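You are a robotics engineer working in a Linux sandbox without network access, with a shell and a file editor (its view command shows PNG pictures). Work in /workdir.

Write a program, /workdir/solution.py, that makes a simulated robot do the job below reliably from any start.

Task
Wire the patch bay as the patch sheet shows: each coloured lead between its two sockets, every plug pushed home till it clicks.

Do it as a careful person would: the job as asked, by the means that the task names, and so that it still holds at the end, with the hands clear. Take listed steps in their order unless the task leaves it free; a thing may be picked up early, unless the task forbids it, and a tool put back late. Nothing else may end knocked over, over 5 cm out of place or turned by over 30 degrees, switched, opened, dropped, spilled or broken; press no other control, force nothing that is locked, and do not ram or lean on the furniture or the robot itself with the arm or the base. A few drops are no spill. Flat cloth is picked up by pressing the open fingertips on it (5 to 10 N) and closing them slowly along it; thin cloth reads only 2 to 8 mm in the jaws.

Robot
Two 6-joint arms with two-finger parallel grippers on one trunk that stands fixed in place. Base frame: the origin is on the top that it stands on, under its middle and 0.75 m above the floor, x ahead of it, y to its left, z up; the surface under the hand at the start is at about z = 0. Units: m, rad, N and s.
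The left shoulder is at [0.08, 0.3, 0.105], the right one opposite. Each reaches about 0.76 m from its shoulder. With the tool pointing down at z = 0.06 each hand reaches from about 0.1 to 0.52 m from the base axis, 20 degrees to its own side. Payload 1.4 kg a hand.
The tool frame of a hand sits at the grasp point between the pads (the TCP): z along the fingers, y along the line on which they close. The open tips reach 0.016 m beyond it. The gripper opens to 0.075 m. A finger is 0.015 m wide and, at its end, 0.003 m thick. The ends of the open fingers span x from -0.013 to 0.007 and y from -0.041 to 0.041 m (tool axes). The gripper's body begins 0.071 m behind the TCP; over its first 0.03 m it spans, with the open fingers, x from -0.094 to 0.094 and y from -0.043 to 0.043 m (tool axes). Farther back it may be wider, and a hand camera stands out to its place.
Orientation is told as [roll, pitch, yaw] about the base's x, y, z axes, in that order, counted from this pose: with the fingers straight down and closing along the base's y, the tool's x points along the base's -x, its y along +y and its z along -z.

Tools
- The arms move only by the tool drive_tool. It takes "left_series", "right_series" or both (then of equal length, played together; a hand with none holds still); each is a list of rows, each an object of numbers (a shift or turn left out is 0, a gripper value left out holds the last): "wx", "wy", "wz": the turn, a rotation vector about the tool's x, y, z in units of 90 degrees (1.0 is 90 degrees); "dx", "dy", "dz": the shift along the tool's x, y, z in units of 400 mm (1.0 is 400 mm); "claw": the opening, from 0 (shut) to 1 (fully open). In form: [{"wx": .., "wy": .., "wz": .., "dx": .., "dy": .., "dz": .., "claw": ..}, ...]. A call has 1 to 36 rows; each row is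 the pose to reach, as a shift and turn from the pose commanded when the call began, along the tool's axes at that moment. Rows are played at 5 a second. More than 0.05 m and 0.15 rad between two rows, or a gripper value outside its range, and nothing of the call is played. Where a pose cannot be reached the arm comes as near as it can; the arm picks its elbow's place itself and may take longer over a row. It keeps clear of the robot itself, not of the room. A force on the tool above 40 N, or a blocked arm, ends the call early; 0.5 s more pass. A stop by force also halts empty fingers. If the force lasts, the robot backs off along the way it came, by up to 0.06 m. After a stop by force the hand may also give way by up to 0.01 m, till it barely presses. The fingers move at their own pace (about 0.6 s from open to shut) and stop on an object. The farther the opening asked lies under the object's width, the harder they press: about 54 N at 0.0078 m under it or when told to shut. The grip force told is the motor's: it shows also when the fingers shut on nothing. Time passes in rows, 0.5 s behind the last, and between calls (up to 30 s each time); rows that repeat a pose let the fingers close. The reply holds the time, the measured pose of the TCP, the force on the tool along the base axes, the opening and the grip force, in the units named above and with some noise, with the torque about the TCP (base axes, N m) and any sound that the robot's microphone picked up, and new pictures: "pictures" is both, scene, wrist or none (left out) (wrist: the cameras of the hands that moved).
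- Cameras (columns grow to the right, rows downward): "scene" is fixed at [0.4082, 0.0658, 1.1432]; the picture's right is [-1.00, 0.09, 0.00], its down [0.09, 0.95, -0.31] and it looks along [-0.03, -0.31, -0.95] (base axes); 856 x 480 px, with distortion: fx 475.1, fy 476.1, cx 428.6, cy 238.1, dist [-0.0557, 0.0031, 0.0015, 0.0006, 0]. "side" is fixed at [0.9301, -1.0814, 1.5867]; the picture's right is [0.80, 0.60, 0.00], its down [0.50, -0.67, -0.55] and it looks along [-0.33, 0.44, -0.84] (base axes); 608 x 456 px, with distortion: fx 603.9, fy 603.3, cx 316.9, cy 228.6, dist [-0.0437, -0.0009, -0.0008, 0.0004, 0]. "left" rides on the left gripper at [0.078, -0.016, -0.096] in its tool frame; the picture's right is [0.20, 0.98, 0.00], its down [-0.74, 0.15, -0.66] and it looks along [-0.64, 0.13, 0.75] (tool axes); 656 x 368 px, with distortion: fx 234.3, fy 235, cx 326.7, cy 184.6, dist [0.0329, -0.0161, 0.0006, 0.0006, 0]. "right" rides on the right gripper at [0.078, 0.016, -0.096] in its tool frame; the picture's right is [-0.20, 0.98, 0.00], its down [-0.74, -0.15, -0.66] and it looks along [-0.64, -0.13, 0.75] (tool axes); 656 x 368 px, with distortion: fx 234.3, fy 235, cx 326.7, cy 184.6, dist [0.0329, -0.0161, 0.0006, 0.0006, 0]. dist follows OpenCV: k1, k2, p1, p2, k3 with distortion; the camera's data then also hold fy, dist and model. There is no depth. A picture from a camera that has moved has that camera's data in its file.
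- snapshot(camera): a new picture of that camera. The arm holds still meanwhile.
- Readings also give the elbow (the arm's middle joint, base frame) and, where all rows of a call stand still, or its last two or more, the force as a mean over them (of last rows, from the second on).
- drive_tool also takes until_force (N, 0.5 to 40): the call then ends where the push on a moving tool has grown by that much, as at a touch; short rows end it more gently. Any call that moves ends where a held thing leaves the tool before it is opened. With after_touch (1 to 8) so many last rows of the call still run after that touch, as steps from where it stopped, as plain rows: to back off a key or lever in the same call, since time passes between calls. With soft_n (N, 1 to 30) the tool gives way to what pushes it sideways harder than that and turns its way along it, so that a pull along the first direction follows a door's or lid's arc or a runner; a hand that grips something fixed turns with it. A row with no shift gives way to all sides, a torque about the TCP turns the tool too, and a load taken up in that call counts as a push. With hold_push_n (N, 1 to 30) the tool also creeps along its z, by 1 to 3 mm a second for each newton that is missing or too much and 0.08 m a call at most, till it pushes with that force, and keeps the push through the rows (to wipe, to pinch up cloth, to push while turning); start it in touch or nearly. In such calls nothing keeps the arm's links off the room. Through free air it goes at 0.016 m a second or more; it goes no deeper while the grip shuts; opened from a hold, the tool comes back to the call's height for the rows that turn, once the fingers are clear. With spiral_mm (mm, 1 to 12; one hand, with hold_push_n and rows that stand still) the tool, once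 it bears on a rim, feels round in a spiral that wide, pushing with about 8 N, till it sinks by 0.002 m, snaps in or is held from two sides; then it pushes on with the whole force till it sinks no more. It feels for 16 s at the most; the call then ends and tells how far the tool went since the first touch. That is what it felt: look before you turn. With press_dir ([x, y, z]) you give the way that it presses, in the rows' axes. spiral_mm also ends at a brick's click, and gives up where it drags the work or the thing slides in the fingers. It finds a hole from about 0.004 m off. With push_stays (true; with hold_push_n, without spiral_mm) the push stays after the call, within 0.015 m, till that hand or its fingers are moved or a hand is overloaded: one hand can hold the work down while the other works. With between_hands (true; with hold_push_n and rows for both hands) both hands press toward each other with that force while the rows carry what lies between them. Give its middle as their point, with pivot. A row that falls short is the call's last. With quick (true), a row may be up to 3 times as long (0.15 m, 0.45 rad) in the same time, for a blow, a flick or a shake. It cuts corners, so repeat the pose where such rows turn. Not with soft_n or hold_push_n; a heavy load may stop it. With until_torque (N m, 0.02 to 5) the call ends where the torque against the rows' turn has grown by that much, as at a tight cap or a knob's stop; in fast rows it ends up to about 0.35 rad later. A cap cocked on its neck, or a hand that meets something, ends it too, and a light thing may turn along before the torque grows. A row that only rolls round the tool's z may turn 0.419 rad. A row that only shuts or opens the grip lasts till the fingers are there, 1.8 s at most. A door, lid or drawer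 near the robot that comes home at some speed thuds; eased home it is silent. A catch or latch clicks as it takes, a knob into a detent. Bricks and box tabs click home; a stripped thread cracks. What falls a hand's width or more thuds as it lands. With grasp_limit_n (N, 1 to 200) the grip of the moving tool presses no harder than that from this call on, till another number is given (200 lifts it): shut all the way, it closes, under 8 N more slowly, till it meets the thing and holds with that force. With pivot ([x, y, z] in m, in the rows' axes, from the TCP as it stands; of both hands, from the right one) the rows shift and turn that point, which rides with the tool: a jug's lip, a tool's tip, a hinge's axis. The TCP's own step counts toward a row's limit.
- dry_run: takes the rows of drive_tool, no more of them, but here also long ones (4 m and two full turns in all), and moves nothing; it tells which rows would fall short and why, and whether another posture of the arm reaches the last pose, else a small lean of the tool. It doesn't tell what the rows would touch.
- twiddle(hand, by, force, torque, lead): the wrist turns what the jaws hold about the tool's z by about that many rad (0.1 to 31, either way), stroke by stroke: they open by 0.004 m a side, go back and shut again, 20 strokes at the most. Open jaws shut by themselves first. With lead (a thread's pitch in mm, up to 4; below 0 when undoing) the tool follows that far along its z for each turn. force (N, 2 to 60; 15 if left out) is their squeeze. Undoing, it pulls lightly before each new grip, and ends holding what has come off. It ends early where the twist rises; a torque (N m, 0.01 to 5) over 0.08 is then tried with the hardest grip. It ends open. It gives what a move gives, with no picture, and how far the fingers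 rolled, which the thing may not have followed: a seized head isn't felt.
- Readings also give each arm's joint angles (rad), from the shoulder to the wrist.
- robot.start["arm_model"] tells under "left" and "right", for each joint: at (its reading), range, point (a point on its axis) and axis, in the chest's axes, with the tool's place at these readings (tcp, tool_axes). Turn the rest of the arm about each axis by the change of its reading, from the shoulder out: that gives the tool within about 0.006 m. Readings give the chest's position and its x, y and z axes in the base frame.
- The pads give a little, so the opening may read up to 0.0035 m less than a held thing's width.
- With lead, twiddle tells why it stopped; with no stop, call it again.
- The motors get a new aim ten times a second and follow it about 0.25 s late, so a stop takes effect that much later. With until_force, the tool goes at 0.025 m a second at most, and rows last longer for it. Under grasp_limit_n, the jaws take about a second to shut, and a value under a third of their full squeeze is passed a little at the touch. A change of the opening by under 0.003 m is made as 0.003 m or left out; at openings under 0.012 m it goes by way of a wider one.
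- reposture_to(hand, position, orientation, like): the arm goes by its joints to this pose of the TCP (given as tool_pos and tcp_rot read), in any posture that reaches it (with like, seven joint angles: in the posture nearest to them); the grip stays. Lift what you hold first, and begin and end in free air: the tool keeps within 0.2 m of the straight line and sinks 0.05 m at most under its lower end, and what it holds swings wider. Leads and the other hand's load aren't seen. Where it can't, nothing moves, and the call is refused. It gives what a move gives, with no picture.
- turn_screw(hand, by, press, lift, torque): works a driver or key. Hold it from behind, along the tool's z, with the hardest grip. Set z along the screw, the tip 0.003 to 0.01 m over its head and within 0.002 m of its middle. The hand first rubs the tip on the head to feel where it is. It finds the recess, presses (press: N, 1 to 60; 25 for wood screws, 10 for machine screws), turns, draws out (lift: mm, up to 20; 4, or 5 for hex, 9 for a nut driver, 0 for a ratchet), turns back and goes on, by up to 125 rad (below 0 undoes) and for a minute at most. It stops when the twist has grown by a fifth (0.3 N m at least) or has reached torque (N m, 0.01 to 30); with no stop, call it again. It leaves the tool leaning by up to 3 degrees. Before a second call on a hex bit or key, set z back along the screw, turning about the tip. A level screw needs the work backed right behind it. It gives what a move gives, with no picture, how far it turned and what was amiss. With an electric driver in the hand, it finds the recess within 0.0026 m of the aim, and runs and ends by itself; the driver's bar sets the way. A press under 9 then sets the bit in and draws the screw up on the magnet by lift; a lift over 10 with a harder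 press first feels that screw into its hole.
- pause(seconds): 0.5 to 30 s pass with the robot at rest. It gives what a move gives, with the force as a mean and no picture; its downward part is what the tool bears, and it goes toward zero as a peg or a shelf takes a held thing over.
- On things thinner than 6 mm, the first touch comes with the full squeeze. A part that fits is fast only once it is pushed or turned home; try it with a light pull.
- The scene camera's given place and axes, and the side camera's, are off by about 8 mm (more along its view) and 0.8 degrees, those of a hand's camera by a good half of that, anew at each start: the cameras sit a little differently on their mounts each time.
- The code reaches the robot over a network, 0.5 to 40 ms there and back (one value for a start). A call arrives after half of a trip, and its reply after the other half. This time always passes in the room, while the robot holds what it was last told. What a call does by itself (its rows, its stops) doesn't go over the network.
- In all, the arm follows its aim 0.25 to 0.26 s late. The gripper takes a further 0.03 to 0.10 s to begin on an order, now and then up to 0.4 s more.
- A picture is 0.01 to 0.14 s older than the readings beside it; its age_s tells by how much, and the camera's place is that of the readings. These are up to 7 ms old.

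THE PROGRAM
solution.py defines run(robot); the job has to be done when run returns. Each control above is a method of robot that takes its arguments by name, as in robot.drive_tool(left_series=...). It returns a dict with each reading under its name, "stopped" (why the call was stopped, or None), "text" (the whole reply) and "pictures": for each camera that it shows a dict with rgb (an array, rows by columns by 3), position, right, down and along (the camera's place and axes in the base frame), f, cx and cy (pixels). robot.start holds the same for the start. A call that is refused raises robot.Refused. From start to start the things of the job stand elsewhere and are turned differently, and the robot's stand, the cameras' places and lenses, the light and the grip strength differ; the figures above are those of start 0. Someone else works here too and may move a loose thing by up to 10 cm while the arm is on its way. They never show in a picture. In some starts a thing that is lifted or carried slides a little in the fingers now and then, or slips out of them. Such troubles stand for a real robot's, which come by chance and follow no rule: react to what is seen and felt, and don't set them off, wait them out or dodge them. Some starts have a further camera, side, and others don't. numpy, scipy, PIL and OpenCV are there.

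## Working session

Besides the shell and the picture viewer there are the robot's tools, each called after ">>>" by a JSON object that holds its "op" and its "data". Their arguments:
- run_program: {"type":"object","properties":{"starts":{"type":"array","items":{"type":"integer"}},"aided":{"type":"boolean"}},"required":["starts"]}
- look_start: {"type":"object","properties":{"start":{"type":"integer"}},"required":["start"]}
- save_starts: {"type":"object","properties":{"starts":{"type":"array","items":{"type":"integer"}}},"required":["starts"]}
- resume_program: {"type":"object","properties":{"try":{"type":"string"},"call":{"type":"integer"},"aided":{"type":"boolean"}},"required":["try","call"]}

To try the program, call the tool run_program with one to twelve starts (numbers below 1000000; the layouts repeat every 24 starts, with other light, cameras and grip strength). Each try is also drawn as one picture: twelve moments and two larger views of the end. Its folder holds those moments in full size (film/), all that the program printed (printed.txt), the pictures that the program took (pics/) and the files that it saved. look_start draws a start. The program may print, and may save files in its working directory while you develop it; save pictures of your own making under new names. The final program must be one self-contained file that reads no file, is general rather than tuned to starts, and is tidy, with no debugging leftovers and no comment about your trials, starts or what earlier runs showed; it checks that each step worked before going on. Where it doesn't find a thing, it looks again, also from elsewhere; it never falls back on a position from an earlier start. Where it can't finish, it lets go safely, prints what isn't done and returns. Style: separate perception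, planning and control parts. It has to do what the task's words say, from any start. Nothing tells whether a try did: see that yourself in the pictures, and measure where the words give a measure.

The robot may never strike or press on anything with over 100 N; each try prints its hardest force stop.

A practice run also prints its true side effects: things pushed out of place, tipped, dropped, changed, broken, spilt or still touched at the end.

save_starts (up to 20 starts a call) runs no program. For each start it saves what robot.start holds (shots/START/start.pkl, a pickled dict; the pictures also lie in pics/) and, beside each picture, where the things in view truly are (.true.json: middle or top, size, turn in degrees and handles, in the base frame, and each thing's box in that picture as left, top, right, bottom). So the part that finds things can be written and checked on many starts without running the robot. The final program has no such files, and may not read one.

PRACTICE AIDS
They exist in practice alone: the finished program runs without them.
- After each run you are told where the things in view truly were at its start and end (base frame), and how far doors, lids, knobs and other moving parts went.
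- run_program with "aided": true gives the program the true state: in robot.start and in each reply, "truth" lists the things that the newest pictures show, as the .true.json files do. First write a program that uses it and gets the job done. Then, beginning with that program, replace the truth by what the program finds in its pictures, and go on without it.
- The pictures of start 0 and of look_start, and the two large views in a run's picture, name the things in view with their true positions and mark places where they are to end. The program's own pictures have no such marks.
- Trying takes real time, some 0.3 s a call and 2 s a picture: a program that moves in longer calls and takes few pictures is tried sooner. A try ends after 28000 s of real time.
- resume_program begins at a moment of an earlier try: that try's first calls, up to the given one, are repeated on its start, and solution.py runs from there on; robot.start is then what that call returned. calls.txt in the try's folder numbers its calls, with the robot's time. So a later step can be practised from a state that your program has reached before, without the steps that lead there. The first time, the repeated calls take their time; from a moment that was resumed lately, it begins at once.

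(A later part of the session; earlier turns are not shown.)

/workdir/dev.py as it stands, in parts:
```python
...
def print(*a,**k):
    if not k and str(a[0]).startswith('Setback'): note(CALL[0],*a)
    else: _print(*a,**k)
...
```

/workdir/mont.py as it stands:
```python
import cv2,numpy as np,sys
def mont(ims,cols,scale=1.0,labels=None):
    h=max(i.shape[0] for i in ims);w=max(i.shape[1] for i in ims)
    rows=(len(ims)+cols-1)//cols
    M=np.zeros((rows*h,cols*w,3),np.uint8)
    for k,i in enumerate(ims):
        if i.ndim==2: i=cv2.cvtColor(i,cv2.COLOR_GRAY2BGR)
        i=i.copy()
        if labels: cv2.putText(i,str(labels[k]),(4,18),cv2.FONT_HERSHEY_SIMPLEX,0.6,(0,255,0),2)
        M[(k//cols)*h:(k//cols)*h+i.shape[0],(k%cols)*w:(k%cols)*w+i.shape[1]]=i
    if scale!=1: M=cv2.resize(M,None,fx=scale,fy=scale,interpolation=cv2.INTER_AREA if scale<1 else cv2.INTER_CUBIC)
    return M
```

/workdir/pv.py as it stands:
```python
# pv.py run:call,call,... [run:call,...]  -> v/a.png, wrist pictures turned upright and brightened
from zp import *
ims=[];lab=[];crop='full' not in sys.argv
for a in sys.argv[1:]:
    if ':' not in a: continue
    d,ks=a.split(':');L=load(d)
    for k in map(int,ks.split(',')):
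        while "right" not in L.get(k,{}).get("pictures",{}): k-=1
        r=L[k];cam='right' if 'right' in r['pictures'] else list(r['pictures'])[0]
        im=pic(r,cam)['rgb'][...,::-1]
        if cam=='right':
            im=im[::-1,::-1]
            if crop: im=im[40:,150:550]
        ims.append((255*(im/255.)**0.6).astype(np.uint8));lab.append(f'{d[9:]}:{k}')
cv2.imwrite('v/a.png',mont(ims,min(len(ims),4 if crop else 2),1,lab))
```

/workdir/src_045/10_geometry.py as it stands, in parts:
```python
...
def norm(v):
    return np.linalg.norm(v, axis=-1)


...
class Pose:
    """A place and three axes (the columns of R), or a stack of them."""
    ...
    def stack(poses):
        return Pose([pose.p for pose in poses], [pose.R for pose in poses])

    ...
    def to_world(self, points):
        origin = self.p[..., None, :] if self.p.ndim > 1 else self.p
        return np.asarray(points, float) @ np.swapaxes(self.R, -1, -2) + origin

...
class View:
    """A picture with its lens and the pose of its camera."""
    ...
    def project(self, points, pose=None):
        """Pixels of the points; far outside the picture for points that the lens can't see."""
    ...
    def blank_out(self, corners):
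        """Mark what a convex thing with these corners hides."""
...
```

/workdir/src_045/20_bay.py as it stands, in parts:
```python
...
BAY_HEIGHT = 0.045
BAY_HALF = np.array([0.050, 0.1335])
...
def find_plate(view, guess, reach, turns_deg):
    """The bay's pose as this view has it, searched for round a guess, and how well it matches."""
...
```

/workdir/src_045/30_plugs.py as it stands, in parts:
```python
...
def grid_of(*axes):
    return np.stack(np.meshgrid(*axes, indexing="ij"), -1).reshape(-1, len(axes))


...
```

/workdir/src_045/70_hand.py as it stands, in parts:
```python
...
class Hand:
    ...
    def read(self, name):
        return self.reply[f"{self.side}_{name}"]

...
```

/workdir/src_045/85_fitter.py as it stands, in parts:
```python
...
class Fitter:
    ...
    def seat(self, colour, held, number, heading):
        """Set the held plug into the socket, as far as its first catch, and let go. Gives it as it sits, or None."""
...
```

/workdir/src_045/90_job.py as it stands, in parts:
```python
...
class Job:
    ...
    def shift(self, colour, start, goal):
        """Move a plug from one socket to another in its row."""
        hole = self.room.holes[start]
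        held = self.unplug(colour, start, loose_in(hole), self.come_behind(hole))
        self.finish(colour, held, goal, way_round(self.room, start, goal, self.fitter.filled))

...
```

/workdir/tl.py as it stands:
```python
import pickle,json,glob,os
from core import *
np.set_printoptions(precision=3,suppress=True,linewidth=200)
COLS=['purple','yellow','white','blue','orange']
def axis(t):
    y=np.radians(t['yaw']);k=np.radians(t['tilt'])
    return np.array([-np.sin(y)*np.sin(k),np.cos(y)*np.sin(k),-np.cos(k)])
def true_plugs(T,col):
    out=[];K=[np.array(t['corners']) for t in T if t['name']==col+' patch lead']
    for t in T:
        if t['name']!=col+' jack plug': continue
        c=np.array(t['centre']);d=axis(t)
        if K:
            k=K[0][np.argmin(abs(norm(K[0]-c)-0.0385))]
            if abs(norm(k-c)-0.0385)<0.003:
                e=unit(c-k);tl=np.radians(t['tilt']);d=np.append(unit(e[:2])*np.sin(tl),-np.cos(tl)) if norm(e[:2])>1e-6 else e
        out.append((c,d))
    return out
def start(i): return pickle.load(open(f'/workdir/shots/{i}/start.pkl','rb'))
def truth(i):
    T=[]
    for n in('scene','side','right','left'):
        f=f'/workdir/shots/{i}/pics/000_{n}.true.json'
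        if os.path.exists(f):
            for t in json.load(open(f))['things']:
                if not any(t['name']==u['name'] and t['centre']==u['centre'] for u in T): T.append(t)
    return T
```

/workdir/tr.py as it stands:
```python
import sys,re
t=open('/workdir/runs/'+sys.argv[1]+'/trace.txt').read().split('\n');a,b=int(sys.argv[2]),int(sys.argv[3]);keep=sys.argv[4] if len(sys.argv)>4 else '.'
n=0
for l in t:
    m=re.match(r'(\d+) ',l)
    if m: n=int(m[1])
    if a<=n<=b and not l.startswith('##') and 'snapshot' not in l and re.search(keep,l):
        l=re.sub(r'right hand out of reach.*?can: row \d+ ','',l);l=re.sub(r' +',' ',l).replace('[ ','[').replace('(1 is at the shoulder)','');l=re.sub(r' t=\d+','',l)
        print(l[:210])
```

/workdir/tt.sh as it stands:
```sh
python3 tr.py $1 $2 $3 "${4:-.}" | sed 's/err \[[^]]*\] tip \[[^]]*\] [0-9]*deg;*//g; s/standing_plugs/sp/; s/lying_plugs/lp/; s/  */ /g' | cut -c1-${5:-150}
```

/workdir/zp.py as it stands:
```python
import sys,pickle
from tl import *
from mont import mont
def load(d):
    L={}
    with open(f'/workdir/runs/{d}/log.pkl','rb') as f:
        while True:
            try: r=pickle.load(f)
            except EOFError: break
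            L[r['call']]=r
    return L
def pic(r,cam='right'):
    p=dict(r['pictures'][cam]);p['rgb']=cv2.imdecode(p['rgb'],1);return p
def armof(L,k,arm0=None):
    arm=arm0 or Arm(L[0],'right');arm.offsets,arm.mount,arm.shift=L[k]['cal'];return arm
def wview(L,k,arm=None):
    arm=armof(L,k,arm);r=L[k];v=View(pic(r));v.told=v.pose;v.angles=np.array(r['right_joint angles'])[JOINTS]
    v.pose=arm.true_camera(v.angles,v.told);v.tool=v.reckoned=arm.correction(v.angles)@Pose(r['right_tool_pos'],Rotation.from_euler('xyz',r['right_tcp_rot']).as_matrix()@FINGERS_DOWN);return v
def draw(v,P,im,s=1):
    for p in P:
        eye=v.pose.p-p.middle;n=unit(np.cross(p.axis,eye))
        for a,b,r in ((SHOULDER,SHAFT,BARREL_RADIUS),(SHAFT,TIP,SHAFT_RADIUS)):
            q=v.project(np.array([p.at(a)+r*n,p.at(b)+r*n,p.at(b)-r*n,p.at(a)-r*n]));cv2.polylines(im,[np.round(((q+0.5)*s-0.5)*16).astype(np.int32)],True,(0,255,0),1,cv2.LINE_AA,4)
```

```bash
cd /workdir && python3 - <<'E'
from zp import *
ims=[];lab=[]
for d,ks in (('044_start43',(14,15,16,17,18)),('044_start2419',(14,16,17))):
    L=load(d)
    for k in ks:
        if 'right' not in L[k]['pictures']: continue
        v=wview(L,k);c=0.0005;box=[0.12,0.42,-0.17,0.13]
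        X,Y=np.meshgrid(np.arange(box[1],box[0],-c),np.arange(box[3],box[2],-c),indexing='ij')
        px=v.project(np.stack([X,Y,0*X+0.005],-1)).astype(np.float32)
        im=cv2.remap(v.rgb[...,::-1].copy(),px[...,0],px[...,1],cv2.INTER_CUBIC)
        ims.append((255*(im/255.)**0.6).astype(np.uint8));lab.append(f'{d[9:]}:{k}')
cv2.imwrite('v/b.png',mont(ims[:3],3,1,lab))
E
sh tt.sh 044_start43 12 30 . 150
```

```text
 lp blue [146 17 7]/90 0.76 T:[142 -14 7]/88 [143 21 7]/90
 lp blue [146 17 7]/90 0.76 T:[142 -14 7]/88 [143 21 7]/90
 lp blue [144 -18 7]/90 0.98 [147 17 7]/90 0.96 T:[142 -14 7]/88 [143 21 7]/90
13 take.find_lead p=[170 17 108] 75/1/-0 e=[4 1 3] w=75.0 
14 take.find_lead p=[170 17 108] 75/1/-0 e=[4 1 3] w=75.0 
 lp blue [142 -14 7]/90 1.03 [143 21 7]/90 0.99 T:[142 -14 7]/88 [143 21 7]/90
 < find_lead ((P([142.1 -14.4 7.2] [-0.98 0.19 0. ] 1.03), P([143.4 21.4 7.2] [-0.99 0.12 0. ] 0.99)), )
 grasp G([157 -17 7] -0.015 0.0 -11/-34)
15 take.pinch p=[159 -18 69] -11/-33/0 e=[2 -0 2] w=28.5 
16 take.pinch p=[157 -18 32] -11/-33/0 e=[0 -1 2] w=28.5 
 lp blue [141 -16 7]/90 1.01 T:[142 -14 7]/88 [143 21 7]/90
 grasp G([155 -19 7] -0.015 0.0 -11/-34)
17 take.pinch p=[157 -18 7] -11/-34/0 e=[1 -1 2] w=28.5 
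18 take.pinch p=[156 -19 7] -11/-34/0 e=[1 -1 2] w=12.7 
 < pinch P([8.9 -0.0 20.6] [0.83 0. 0.56] 0.00)
19 stand_up.drag p=[235 14 17] -11/-34/-0 e=[-2 0 8] w=12.7 
 < drag True
20 stand_up.swivel p=[235 13 16] -10/-34/-0 e=[-2 -0 7] w=17.7 
21 stand_up.swivel p=[234 13 16] -11/-34/-1 e=[-1 -1 6] w=17.7 
 lp blue [216 14 7]/90 0.93 [208 30 7]/90 0.87 T:[217 15 7]/87 [210 31 7]/90
22 stand_up.swivel p=[232 13 6] -10/-34/-0 e=[1 1 0] w=17.7 
23 stand_up.swivel p=[232 13 6] -10/-34/-0 e=[1 1 0] w=12.7 
 < swivel P([9.5 -0.0 21.1] [0.83 0. 0.56] 0.00)
24 take.stand_up p=[257 41 82] -20/55/-0 e=[-2 -2 -3] w=12.7 
 held th=57 [11.7 -1.2 19.8] 0.87 tip [252.9 41.4 26.2] lean 1.4 n 0 fix [0.0 0.0 0.0] T:[254 43 65]/1 [208 53 8]/81
 < stand_up P([11.7 -1.2 19.8] [0.83 0.01 0.55] 0.87)
25 take.hoist p=[256 45 389] 41/56/-0 e=[-0 -0 -2] w=12.7 
 hanging 1 T:[250 45 371]/2 [242 73 239]/17 [117 31 102]
 < hoist 1
 < take (P([11.7 -1.2 19.8] [0.83 0.01 0.55] 0.87), 1)
26 set_in.land p=[279 -388 387] -39/56/-1 e=[-4 1 -4] w=12.7 
27 set_in.land p=[279 -386 135] -44/56/0 e=[-2 0 -1] w=12.7 
28 set_in.land p=[272 -398 113] -44/57/-0 e=[-2 1 0] w=12.7 
 held th=56 [11.9 -0.9 20.1] 0.98 tip [272.4 -396.8 57.3] lean 0.7 n 3 fix [2.0 1.0 0.6] T:[271 -396 96]/2 [328 -392 78]/32
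 sp blue [331 -393 77]/31 1.10 T:[271 -396 96]/2 [328 -392 78]/32
 < find_standing P([331.1 -393.5 77.3] [-0.31 0.41 -0.86] 1.10)
29 set_in.land p=[288 -407 197] -44/56/-0 e=[-1 1 -4] w=12.7 
30 set_in.land p=[288 -408 137] -44/56/-0 e=[-1 -0 1] w=12.7 
```

View /workdir/v/b.png

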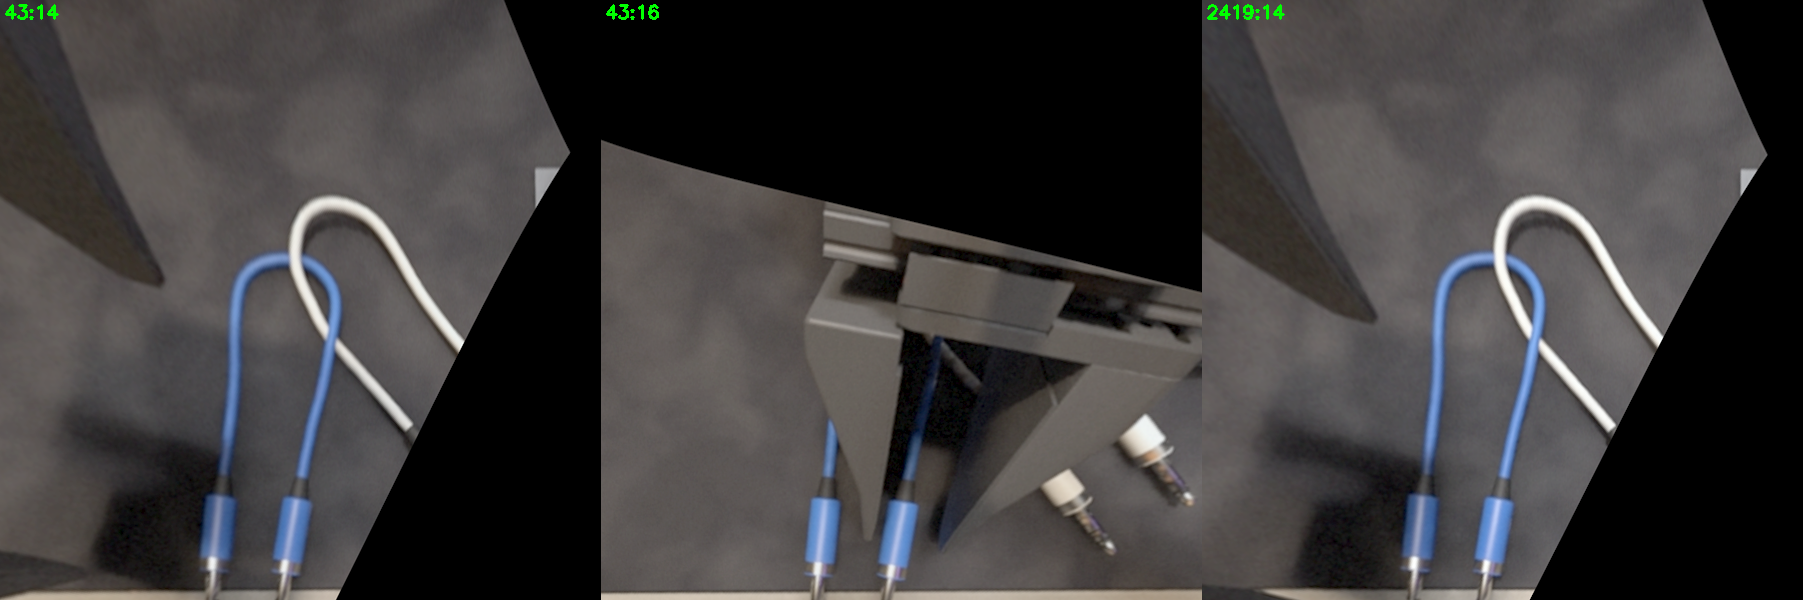

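```bash
cd /workdir && python3 - <<'E'
from zp import *
L=load('045_start1012')
for k in (417,):
    for t in L[k]['truth']:
        if 'lead' in t['name']: print({a:(b if a!='corners' else np.round(np.array(b)*1000).astype(int).tolist()) for a,b in t.items()})
E
cat > t58.py <<'E'
import re,glob,numpy as np
for d in sorted(glob.glob('runs/04[35]*')):
    T=open(d+'/trace.txt').read().split('\n');s=[];E=[];out=[]
    for l in T:
        m=re.match(r'(\d+) (\S*) t=.* e=\[(.*?)\]',l)
        if m and re.match(r'unplug|shift.finish|seat.align',m[2]): E.append(np.linalg.norm(np.array(m[3].split(),float)))
        m=re.match(r'## (\w\w\w) \d+',l)
        if m:
            if m[1][0]=='s': out.append(f'{m[1]} {max(E or [0]):.0f}')
            E=[]
    print(d[5:],' | '.join(out[:6]))
E
python3 t58.py
```

```text
{'name': 'purple patch lead', 'centre': [0.3, -0.21, 0.151], 'corners': [[271, -228, 115], [291, -232, 184], [322, -192, 173], [309, -183, 91]], 'top_z': 0.202}
{'name': 'yellow patch lead', 'centre': [0.301, -0.358, 0.158], 'corners': [[271, -355, 104], [271, -357, 128], [329, -353, 189], [329, -352, 184]], 'top_z': 0.211}
{'name': 'white patch lead', 'centre': [0.298, -0.193, 0.145], 'corners': [[271, -183, 91], [309, -225, 91], [309, -224, 109], [328, -176, 163]], 'top_z': 0.191}
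{'name': 'blue patch lead', 'centre': [0.286, -0.37, 0.152], 'corners': [[272, -313, 104], [272, -385, 194], [311, -396, 115], [272, -313, 104]], 'top_z': 0.198}
{'name': 'orange patch lead', 'centre': [0.296, -0.265, 0.152], 'corners': [[272, -269, 91], [281, -276, 180], [314, -262, 138], [315, -249, 183]], 'top_z': 0.204}
043_start2401 swh 4 | sor 4 | sbl 5 | sye 3
043_start2405 swh 3 | sor 3 | sbl 8 | sye 5
043_start2407 sor 2 | sor 2 | sor 2
043_start2408 swh 4 | sor 11 | sbl 4 | sye 5
043_start2410 swh 4 | sor 11 | sbl 4 | sye 4
043_start2412 swh 4 | sor 3 | sbl 4 | sye 14
043_start2413 swh 3 | sor 3 | sbl 4 | sye 4
043_start2414 swh 3 | sor 3 | sbl 7 | sye 6
043_start2415 swh 4 | sor 3 | sbl 4 | sye 5
043_start2419 
043_start2421 swh 3 | sor 3 | sbl 4 | sye 5
043_start2422 
045_start1008 
045_start1009 swh 2 | sor 3 | sbl 4 | sye 4
045_start1010 sor 4 | sbl 3 | sye 23 | sye 9 | sye 21 | sye 11
045_start1011 swh 3 | sor 4 | sbl 6 | sye 7
045_start1012 sbl 4 | swh 5 | sor 3 | sbl 4 | sye 19
045_start1013 swh 3 | sor 4 | sbl 7 | sye 4
045_start1014 swh 3 | sor 3 | sbl 4 | sye 5
045_start1016 sor 5 | sor 6 | sor 54 | sor 40 | sor 33 | sor 12
045_start1017 swh 3 | sor 3 | sbl 8 | sye 5
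045_start1018 swh 3 | sor 9 | sbl 4 | sye 5
045_start1019 swh 3 | sor 3 | sbl 4 | sye 8
045_start1020 swh 2 | sor 2 | sbl 4 | sye 5
```

```bash
cd /workdir && sh tt.sh 045_start1016 494 512 . 170; sh tt.sh 045_start1010 226 240 'lp |held|grasp|stand_up|pinch P' 170; python3 pv.py 045_start1016:150,170,497,507
```

```text
494 p=[216 -132 228] -0/33/-0 e=[2 1 -2] w=24.8 
CHECKPOINT 11 call 494
495 shift.come_behind p=[245 -235 220] -26/40/-0 e=[2 2 -0] w=31.9 
 < come_behind -42.0000
496 unplug.take_upright p=[251 -240 88] -43/52/1 e=[2 2 1] w=31.9 
 seated_plug orange [270 -261 65]/0 1.05 T:[271 -262 65]/0 [309 -219 54]/0
497 unplug.take_upright p=[274 -259 79] -42/52/0 e=[2 4 2] w=31.9 
498 unplug.take_upright p=[273 -264 78] -43/52/1 e=[3 3 2] w=31.9 
499 unplug.take_upright p=[274 -264 78] -42/53/0 e=[4 3 2] w=14.2 
 < take_upright P([9.4 -0.0 15.2] [0.79 -0. 0.61] 0.00)
500 unplug.draw_out p=[281 -256 91] -41/53/1 e=[0 0 0] w=14.8 stopped in row 3 (right hand): the force on the tool passed its limit at 40 N (the readings are from after t
501 let_go p=[281 -257 91] -42/53/2 e=[-0 -0 0] w=31.9 
502 let_go.back_off p=[258 -240 98] -43/52/2 e=[-1 -2 -1] w=31.9 
503 let_go.leave p=[249 -235 229] -22/30/1 e=[-3 -3 -1] w=31.9 
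504 p=[249 -235 229] -22/30/1 e=[-3 -3 -1] w=31.9 
CHECKPOINT 12 call 504
505 shift.come_behind p=[242 -240 222] -28/40/1 e=[-2 -3 2] w=31.9 
 < come_behind -42.0000
506 unplug.take_upright p=[247 -242 87] -44/52/2 e=[-3 0 0] w=31.9 
 seated_plug orange [276 -256 76]/5 0.82 T:[276 -254 76]/4 [309 -218 54]/1
507 unplug.take_upright p=[254 -238 95] -44/51/1 e=[-2 -2 0] w=31.9 
 seated_plug orange [277 -256 75]/6 0.86 T:[276 -254 75]/4 [309 -218 54]/1
508 unplug.take_upright p=[279 -259 88] -44/49/2 e=[-1 0 1] w=31.9 
509 unplug.take_upright p=[282 -256 92] -39/49/-1 e=[1 3 5] w=14.0 
 < take_upright P([8.1 -0.0 17.9] [0.79 -0. 0.61] 0.00)
510 unplug.draw_out p=[284 -241 94] -39/47/2 e=[0 0 0] w=3.1 stopped in row 2 (right hand): the force on the tool passed its limit at 40 N (the readings are from after th
511 let_go p=[283 -244 93] -40/48/1 e=[-1 -3 -0] w=31.1 
512 let_go.back_off p=[259 -233 99] -39/48/-1 e=[-3 -9 -3] w=31.1 
226 stand_up.swivel p=[323 -16 8] 137/-33/-0 e=[-0 1 0] w=17.9 
227 stand_up.swivel p=[316 -7 11] 137/-34/-0 e=[2 -0 1] w=17.9 
228 stand_up.swivel p=[314 -6 8] 137/-34/-0 e=[1 -0 3] w=17.9 
229 stand_up.swivel p=[314 -6 7] 137/-34/-0 e=[1 -0 2] w=12.9 
230 take.stand_up p=[374 -44 82] 40/56/-0 e=[0 -1 -1] w=12.9 
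 held th=54 [18.5 -0.2 27.0] 0.75 tip [375.1 -44.1 16.9] lean 2.2 n 0 fix [0.0 0.0 0.0] T:[373 -43 81]/179 [323 -62 12]/76
231 take.stand_up p=[313 -8 8] 137/-34/-0 e=[-0 -1 -1] w=12.9 
232 stand_up.swivel p=[313 -8 8] 137/-34/-0 e=[-1 -1 -1] w=17.9 
233 stand_up.swivel p=[319 -17 6] 137/-34/1 e=[-3 -1 -4] w=17.9 
234 stand_up.swivel p=[323 -15 5] 137/-34/0 e=[-2 -0 -0] w=17.9 
235 stand_up.swivel p=[323 -15 5] 137/-34/0 e=[-2 -0 -0] w=12.9 
236 take.stand_up p=[363 -33 82] 51/56/-0 e=[0 -1 -1] w=12.9 
 held th=56 [12.2 -1.2 21.0] 0.64 tip [362.9 -35.3 25.1] lean 1.2 n 0 fix [0.0 0.0 0.0] T:[359 -35 90]/179 [317 -60 15]/70
 < stand_up P([12.2 -1.2 21.0] [0.83 -0.02 0.56] 0.64)
 held th=53 [12.2 -0.0 21.5] 0.77 tip [312.6 -224.8 59.3] lean 4.0 n 4 fix [-0.1 1.0 1.0] T:[310 -224 123]/179 [323 -167 55]/66
```

View /workdir/v/a.png

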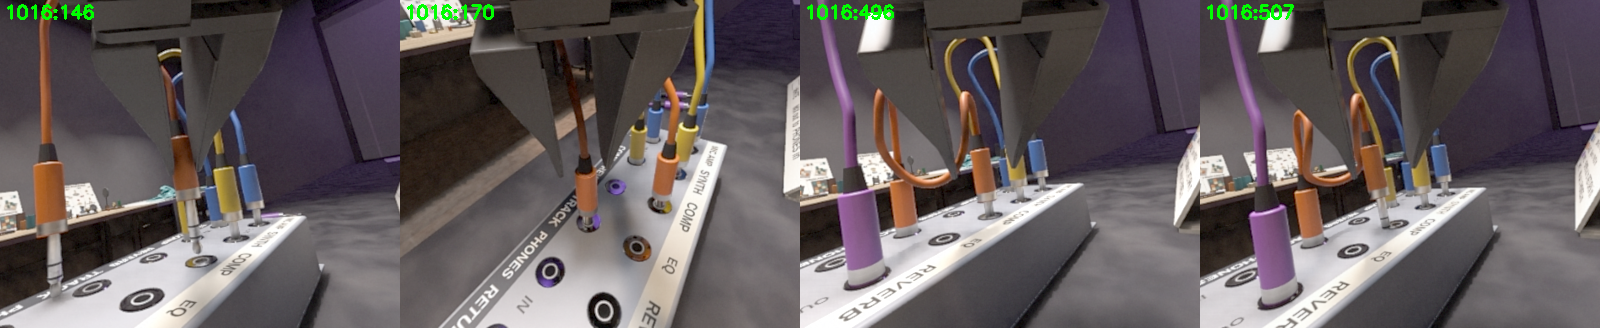

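```bash
cd /workdir && python3 t51.py 044 045 && cat > t59.py <<'E'
from zp import *
import glob
S=[]
for d in sorted(glob.glob('runs/04[35]*')+glob.glob('runs/039*')):
    L={}
    with open(d+'/log.pkl','rb') as f:
        for _ in range(4):
            r=pickle.load(f);L[r['call']]=r
    v=View(pic(L[3],'scene'));g=Pose([0.3,-0.3,BAY_HEIGHT])
    b,s=find_plate(v,g,0.25,range(-30,31,3))
    box=grid_of([-1,1],[-1,1],[0])*np.append(BAY_HALF*[0.6,0.9],0);v.blank_out(b.to_world(box))
    S.append((s,find_plate(v,g,0.25,range(-30,31,3))[1]))
print(np.sort(np.array(S),axis=0).T.round(2))
E
python3 t59.py
```

```text
75 [[ -10.      5.44 -177.72    3.48]
 [  -2.4    34.4  -116.2     6.  ]
 [  10.     51.    -95.     11.  ]
 [  24.2    59.    -82.     19.  ]
 [  34.52   62.    -31.92   35.04]]
e [2.44948974 2.54422409 3.16227766 3.66679903 4.24264069]
44_2419:25 1 (31, 24, -132, 15) [(46, 41, 13, 0), (36, 44, 32, -15), (0, 76, 48, -28)] nn 2
44_2419:75 0 (33, -45, -82, 30) [None, (43, -37, -39, -18), (14, -65, -30, -6)]  0
44_2422:25 1 (6, 7, -34, 19) [None, (13, 4, 1, 20), (9, 26, 1, 9)] T 4
44_2422:80 1 (8, 51, -91, 11) [(3, 58, -2, 5)] T 2
44_2422:134 1 (5, 58, -95, 10) [(9, 62, 5, 6)] T 2
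44_43:25 1 (12, 26, -132, 17) [(20, 46, 31, -5), (-4, 58, 48, -13), (0, 59, 27, -7)]  0
44_43:51 -1 (26, -39, -87, 34) [(32, -30, -18, -32), None, (31, -28, -14, -31), None]  0
44_43:95 -1 (23, -37, -78, 36) [None, (19, 26, 13, -65), None]  0
44_46:25 0 (9, 4, -35, 19) [None, None]  0
44_46:54 0 (3, -60, -111, 3) [(2, -75, -3, 9)] T 4
45_1009:20 1 (14, 51, -96, 10) [(14, 57, 2, 4)] T 2
45_1009:70 1 (15, 48, -92, 11) [(11, 51, 1, 9)] T 2
45_1009:128 1 (6, 59, -95, 9) [(0, 58, -1, 1)] T 2
45_1009:183 1 (10, 58, -119, 2) [(6, 75, 0, -10)] nT 8
45_1009:274 1 (0, 44, -88, 12) [(6, 59, -2, 6)] T 3
45_1010:25 1 (13, 57, -94, 7) [(11, 57, 0, 5)] T 4
45_1010:70 1 (15, 43, -91, 13) [(-1, 57, -3, 1)] T 3
45_1010:122 1 (8, 53, -111, 8) [(-1, 60, 3, 4)] T 2
45_1010:181 0 (30, -51, -107, 9) [(-24, 54, -40, -35), None, (-20, 54, -44, -34)]  0
45_1010:237 0 (-10, -3, -216, 11) [None, (-31, -38, -52, -32), (-27, -14, -6, -79)]  0
45_1010:272 -1 (3, -35, -102, 25) [(-43, -1, 37, -41), None, (-33, -51, 43, -31)]  0
45_1010:328 0 (6, 49, -79, 24) [(16, 3, -13, 51), (22, -5, -15, 56), (-1, 53, -61, -13)]  0
45_1010:380 0 (0, -40, -24, 6) [None, (-50, -19, -49, 29), (-4, 24, 34, 28)]  0
45_1010:406 -1 (20, -47, -95, 12) [(-1, -37, 7, -17), (13, -62, -5, -4)] Tnnnnnnnnnnnn 3
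45_1011:25 1 (11, 48, -96, 12) [(11, 55, 4, 7)] T 1
45_1011:76 1 (13, 51, -94, 10) [(5, 63, 1, 3)] T 2
45_1011:138 1 (9, 59, -94, 8) [(2, 52, 0, 11)] T 3
45_1011:195 1 (5, 52, -97, 11) [(-3, 55, -6, 1)] T 2
45_1011:251 1 (34, 45, -104, 11) [(16, 59, 6, 6)] T 2
45_1012:25 -1 (16, -57, -97, 9) [(10, -58, 4, -8)] T 4
45_1012:100 1 (25, 51, -92, 9) [(17, 60, 1, 4)] T 2
45_1012:154 1 (-9, 61, -98, 9) [(-1, 69, 0, 1)] T 3
45_1012:200 1 (0, 59, -91, 6) [(-16, 55, 8, 6), (4, 63, 4, 4)] nnT 3
45_1012:282 1 (-4, 52, -88, 9) [(8, 58, -1, 2)] Tnnnnnnnnnnnnnnnnnnnn 15
45_1013:25 1 (39, 59, -105, 4) [(23, 52, 7, 4)] T 2
45_1013:146 1 (0, 60, -91, 8) [(5, 54, -4, 8)] T 2
45_1013:202 -1 (35, -34, -82, 16) [(22, -36, 3, -8), (17, -34, 15, -14), (29, -61, 6, 1)] nnnn 22
45_1013:277 1 (13, 55, -112, 20) [(39, 46, -52, 9), (-17, 71, -17, 4)] T 2
45_1013:331 1 (10, 47, -90, 12) [(2, 58, -2, 1)] T 2
45_1014:25 1 (3, 62, -94, 6) [(-1, 59, 0, 5)] T 2
45_1014:78 1 (19, 45, -91, 12) [(7, 60, 4, 4)] T 2
45_1014:140 1 (16, 64, -95, 6) [(3, 59, 1, 6)] T 2
45_1014:189 1 (12, 54, -99, 11) [(1, 57, -2, 1)] T 2
45_1014:243 1 (-5, 48, -89, 11) [(0, 57, -2, 1)] T 2
45_1016:26 1 (6, 59, -96, 7) [(-2, 58, -2, 2)] T 2
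45_1016:75 1 (8, 47, -90, 13) [(0, 57, -3, 1)] T 2
45_1016:138 1 (4, 53, -94, 11) [(18, 32, -10, 24), (0, 73, 1, 1)] T 1
45_1016:190 0 (18, -37, -105, 14) [(6, -59, -3, 1)] Tnn 2
45_1016:241 -1 (2, -51, -183, 6) []  0
45_1016:266 0 (-18, -40, -172, 9) [None, (18, 5, 18, -10), (-7, 63, -57, -24)]  0
45_1016:292 0 (-9, -50, -169, 6) [(-49, -75, 2, -51), None, (-50, -76, 1, -50)]  0
45_1016:327 -1 (-10, -25, -168, 13) [(-45, -81, -2, -48), (-44, -88, 1, -47), (-49, -84, 0, -48)]  0
45_1016:408 1 (10, 44, -110, 51) [(3, 1, -18, 69), (-12, 2, -3, 77), (-3, 62, -57, -26)]  0
45_1016:439 1 (12, 42, -92, 13) [(11, 61, 2, 4)] T 3
45_1017:21 1 (17, 56, -98, 8) [(12, 60, 4, 5)] T 2
45_1017:75 1 (20, 46, -94, 12) [(16, 60, 3, 4)] T 3
45_1017:130 1 (10, 47, -96, 13) [(7, 62, 2, 6)] T 2
45_1017:190 1 (0, 54, -95, 11) [(5, 59, -2, 7)] T 2
45_1017:244 1 (1, 47, -91, 12) [(17, 39, -10, 20), (10, 66, -1, 4)] T 2
45_1018:22 1 (9, 59, -96, 8) [(7, 53, -3, 9)] T 4
45_1018:78 1 (2, 42, -87, 13) [(-1, 59, -4, 1)] T 2
45_1018:132 1 (11, 62, -98, 7) [(12, 52, 1, 11)] T 2
45_1018:182 0 (17, -47, -107, 10) [(6, -54, -2, -6)] nT 2
45_1018:243 1 (9, 58, -91, 7) [(2, 61, 0, 4)] T 2
45_1019:79 1 (11, 53, -90, 9) [(5, 60, 0, 2)] T 2
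45_1019:136 1 (14, 51, -96, 10) [(2, 54, 2, 3)] T 2
45_1019:186 1 (5, 54, -97, 10) [(-1, 56, -1, 2)] T 2
45_1019:237 1 (20, 45, -92, 12) [(5, 51, 3, 9)] T 3
45_1020:29 1 (3, 57, -97, 8) [(3, 52, 1, 9)] T 2
45_1020:79 1 (10, 49, -88, 11) [(-10, 61, 5, 4)] T 1
45_1020:140 1 (6, 54, -96, 9) [(5, 50, 2, 12)] T 2
45_1020:194 1 (10, 52, -99, 11) [(3, 48, -4, 14), (6, 44, -5, 18), (-1, 54, 1, 15)] T 2
45_1020:254 1 (9, 55, -90, 9) [(4, 56, -1, 7)] T 3
[[0.41 0.43 0.44 0.44 0.46 0.48 0.49 0.49 0.5  0.51 0.51 0.51 0.54 0.6  0.62 0.63 0.64 0.64 0.66 0.66 0.68 0.69 0.69 0.7  0.7  0.72 0.74 0.75 0.75 0.77 0.77 0.77 0.79 0.79 0.8  0.85]
 [0.22 0.26 0.26 0.27 0.27 0.28 0.29 0.3  0.3  0.3  0.3  0.31 0.32 0.32 0.32 0.35 0.36 0.36 0.36 0.37 0.37 0.38 0.38 0.39 0.39 0.4  0.4  0.41 0.41 0.42 0.42 0.42 0.42 0.43 0.43 0.44]]
```

```bash
cd /workdir && sh tt.sh 044_start2419 26 62 . 170 | head -70
```

```text
26 set_in.land p=[276 -386 388] -43/59/-1 e=[-2 -1 -2] w=12.8 
27 set_in.land p=[277 -384 135] -43/59/-0 e=[-1 1 -0] w=12.7 
28 set_in.land p=[271 -399 113] -44/59/0 e=[-1 -1 1] w=12.7 
 held th=61 [10.9 0.7 20.1] 1.04 tip [270.5 -396.9 57.8] lean 1.9 n 2 fix [0.6 -0.1 0.5] T:[270 -398 97]/2 [334 -403 82]/20
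 sp blue [338 -406 81]/14 1.17 [324 -396 81]/25 1.00 T:[270 -398 97]/2 [334 -403 82]/20
 < find_standing P([338.2 -405.8 81.0] [-0.17 0.16 -0.97] 1.17)
 < land (P([10.9 0.7 20.1] [0.88 0.01 0.48] 1.04), P([338.2 -405.8 81.0] [-0.17 0.16 -0.97] 1.17))
29 seat.align p=[270 -398 109] -44/61/0 e=[-0 0 0] w=12.7 
 held th=61 [10.7 0.4 19.9] 1.05 tip [270.6 -397.8 54.2] lean 0.6 n 2 fix [0.5 -1.1 0.6] T:[270 -398 93]/0 [334 -403 82]/19
30 seat.align p=[271 -397 104] -44/61/0 e=[0 -0 1] w=12.7 
 held th=61 [10.8 0.4 19.9] 1.05 tip [272.0 -397.7 50.1] lean 0.4 n 2 fix [0.7 -1.1 1.5] T:[271 -397 89]/0 [334 -403 82]/19
31 seat.align p=[271 -397 103] -44/61/0 e=[0 -0 0] w=12.7 
 held th=61 [10.8 0.4 19.8] 1.05 tip [270.5 -396.6 48.3] lean 0.7 n 3 fix [0.1 -0.7 0.9] T:[270 -397 87]/0 [337 -402 81]/22
 < align (P([10.8 0.4 19.8] [0.88 0. 0.48] 1.05), 0.0033)
32 seat.push_in p=[270 -396 95] -44/61/0 e=[5 -1 8] w=12.7 
33 seat.push_in p=[270 -397 90] -45/62/1 e=[7 -2 11] w=12.7 
34 seat.push_in p=[270 -397 86] -45/61/0 e=[15 -4 21] w=12.7 
35 seat.push_in p=[270 -396 80] -45/61/0 e=[23 -5 30] w=12.7 
 < push_in 0.0159
36 set_in.seat p=[271 -397 82] -45/61/0 e=[0 -1 1] w=12.7 
37 set_in.seat p=[269 -396 80] -45/61/0 e=[-1 1 -1] w=24.7 
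 seated_plug blue [270 -397 65]/1 0.98 T:[270 -398 67]/1 [338 -410 78]/32
 < seat P([270.4 -397.0 64.9] [0.01 0. -1. ] 0.98)
38 set_in.step_back p=[249 -376 87] -44/55/0 e=[-1 0 -1] w=24.7 
 sp blue [345 -415 78]/29 0.90 T:[270 -398 67]/1 [338 -410 78]/32
 sp blue [345 -415 78]/30 0.90 [367 -433 81]/18 0.86 T:[270 -398 67]/1 [338 -410 78]/32
 < find_standing P([344.6 -414.6 77.6] [-0.32 0.38 -0.87] 0.90)
 < step_back P([344.6 -414.6 77.6] [-0.32 0.38 -0.87] 0.90)
39 take_free.take_upright p=[347 -390 93] -84/36/-8 e=[-1 1 -1] w=40.7 
 sp blue [346 -416 74]/40 0.54 [351 -408 81]/23 0.47 T:[272 -398 67]/2 [329 -317 53]/82
 sp blue [286 -377 80]/19 0.83 [284 -375 73]/45 0.72 T:[272 -398 67]/2 [329 -317 53]/82
 < find_standing P([286.3 -377.0 79.8] [-0.21 -0.25 -0.94] 0.83)
 < take_upright None
40 take_free.take_upright p=[348 -380 94] -85/21/-7 e=[-0 1 -1] w=58.7 
 sp blue [353 -443 76]/39 0.53 [353 -431 77]/34 0.49 T:[272 -398 67]/2 [329 -317 53]/82
 sp blue [283 -381 82]/13 0.86 [279 -386 69]/52 0.73 T:[272 -398 67]/2 [329 -317 53]/82
 < find_standing P([283.1 -381.1 81.8] [-0.17 -0.14 -0.97] 0.86)
 < take_upright None
41 unplug.take_upright p=[251 -377 87] -44/53/-0 e=[1 0 2] w=31.7 
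 seated_plug blue [271 -397 67]/0 1.12 T:[272 -398 67]/2 [329 -317 53]/82
42 unplug.take_upright p=[274 -399 79] -44/52/0 e=[1 1 1] w=31.7 
43 unplug.take_upright p=[273 -400 78] -44/52/-0 e=[-0 1 0] w=12.6 
 < take_upright P([8.4 -0.0 17.3] [0.79 -0. 0.61] 0.00)
44 unplug.draw_out p=[271 -399 107] -43/51/-1 e=[-2 1 -3] w=12.6 
 < unplug P([8.4 -0.0 17.3] [0.79 -0. 0.61] 0.00)
45 bring.set_in p=[273 -398 383] -29/52/-0 e=[-1 1 -3] w=12.7 
46 set_in.land p=[285 -389 383] -28/51/-1 e=[-1 0 -3] w=12.8 
47 set_in.land p=[279 -385 133] -38/52/-0 e=[-1 0 1] w=12.8 
48 set_in.land p=[273 -399 110] -38/52/0 e=[-0 0 1] w=12.8 
 held th=53 [6.8 0.7 16.9] 0.99 tip [271.8 -396.9 59.8] lean 0.9 n 2 fix [0.8 -0.3 0.4] T:[272 -397 99]/1 [334 -403 77]/36
 sp blue [337 -405 76]/36 1.12 [304 -383 77]/30 0.86 T:[272 -397 99]/1 [334 -403 77]/36
 < find_standing P([337.2 -405.1 75.6] [-0.25 0.53 -0.81] 1.12)
49 set_in.land p=[276 -410 192] -38/52/-0 e=[-1 0 -3] w=12.8 
50 set_in.land p=[276 -409 131] -38/52/-0 e=[-1 1 1] w=12.8 
51 set_in.land p=[272 -399 108] -38/52/-0 e=[-1 -0 1] w=12.8 
 held th=53 [6.7 0.8 17.1] 0.99 tip [269.0 -397.8 58.4] lean 1.4 n 3 fix [-0.4 -0.3 0.7] T:[270 -398 97]/1 [328 -366 63]/63
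 sp blue [301 -356 72]/46 0.78 [266 -390 81]/13 0.49 T:[270 -398 97]/1 [328 -366 63]/63
 sp blue [327 -370 64]/62 1.15 [322 -372 70]/49 0.88 T:[270 -398 97]/1 [328 -366 63]/63
 < find_standing P([327.2 -369.5 64.4] [-0.3 0.83 -0.48] 1.15)
 < land (P([6.7 0.8 17.1] [0.8 -0.02 0.6 ] 0.99), P([327.2 -369.5 64.4] [-0.3 0.83 -0.48] 1.15))
52 bring.set_in p=[273 -397 381] -33/52/-0 e=[-1 1 -3] w=12.8 
 < set_in (P([6.7 0.8 17.1] [0.8 -0.02 0.6 ] 0.99), False)
53 bring.lay_down p=[164 -39 219] 40/52/-0 e=[-1 -0 -1] w=12.8 
54 bring.lay_down p=[227 -19 28] 40/-15/-1 e=[-0 1 2] w=12.8 
55 leave.let_go p=[227 -19 28] 40/-15/-0 e=[-0 1 2] w=28.8 
56 leave.let_go p=[228 -18 69] 40/-10/0 e=[1 1 -1] w=28.8 
57 let_go p=[229 -19 69] 40/-10/-0 e=[2 0 -1] w=31.8 
58 let_go.let_go p=[228 -19 69] 40/-11/-0 e=[1 0 -1] w=28.8 
59 p=[228 -19 69] 40/-11/0 e=[1 0 -1] w=28.8 
CHECKPOINT 1 call 59
```

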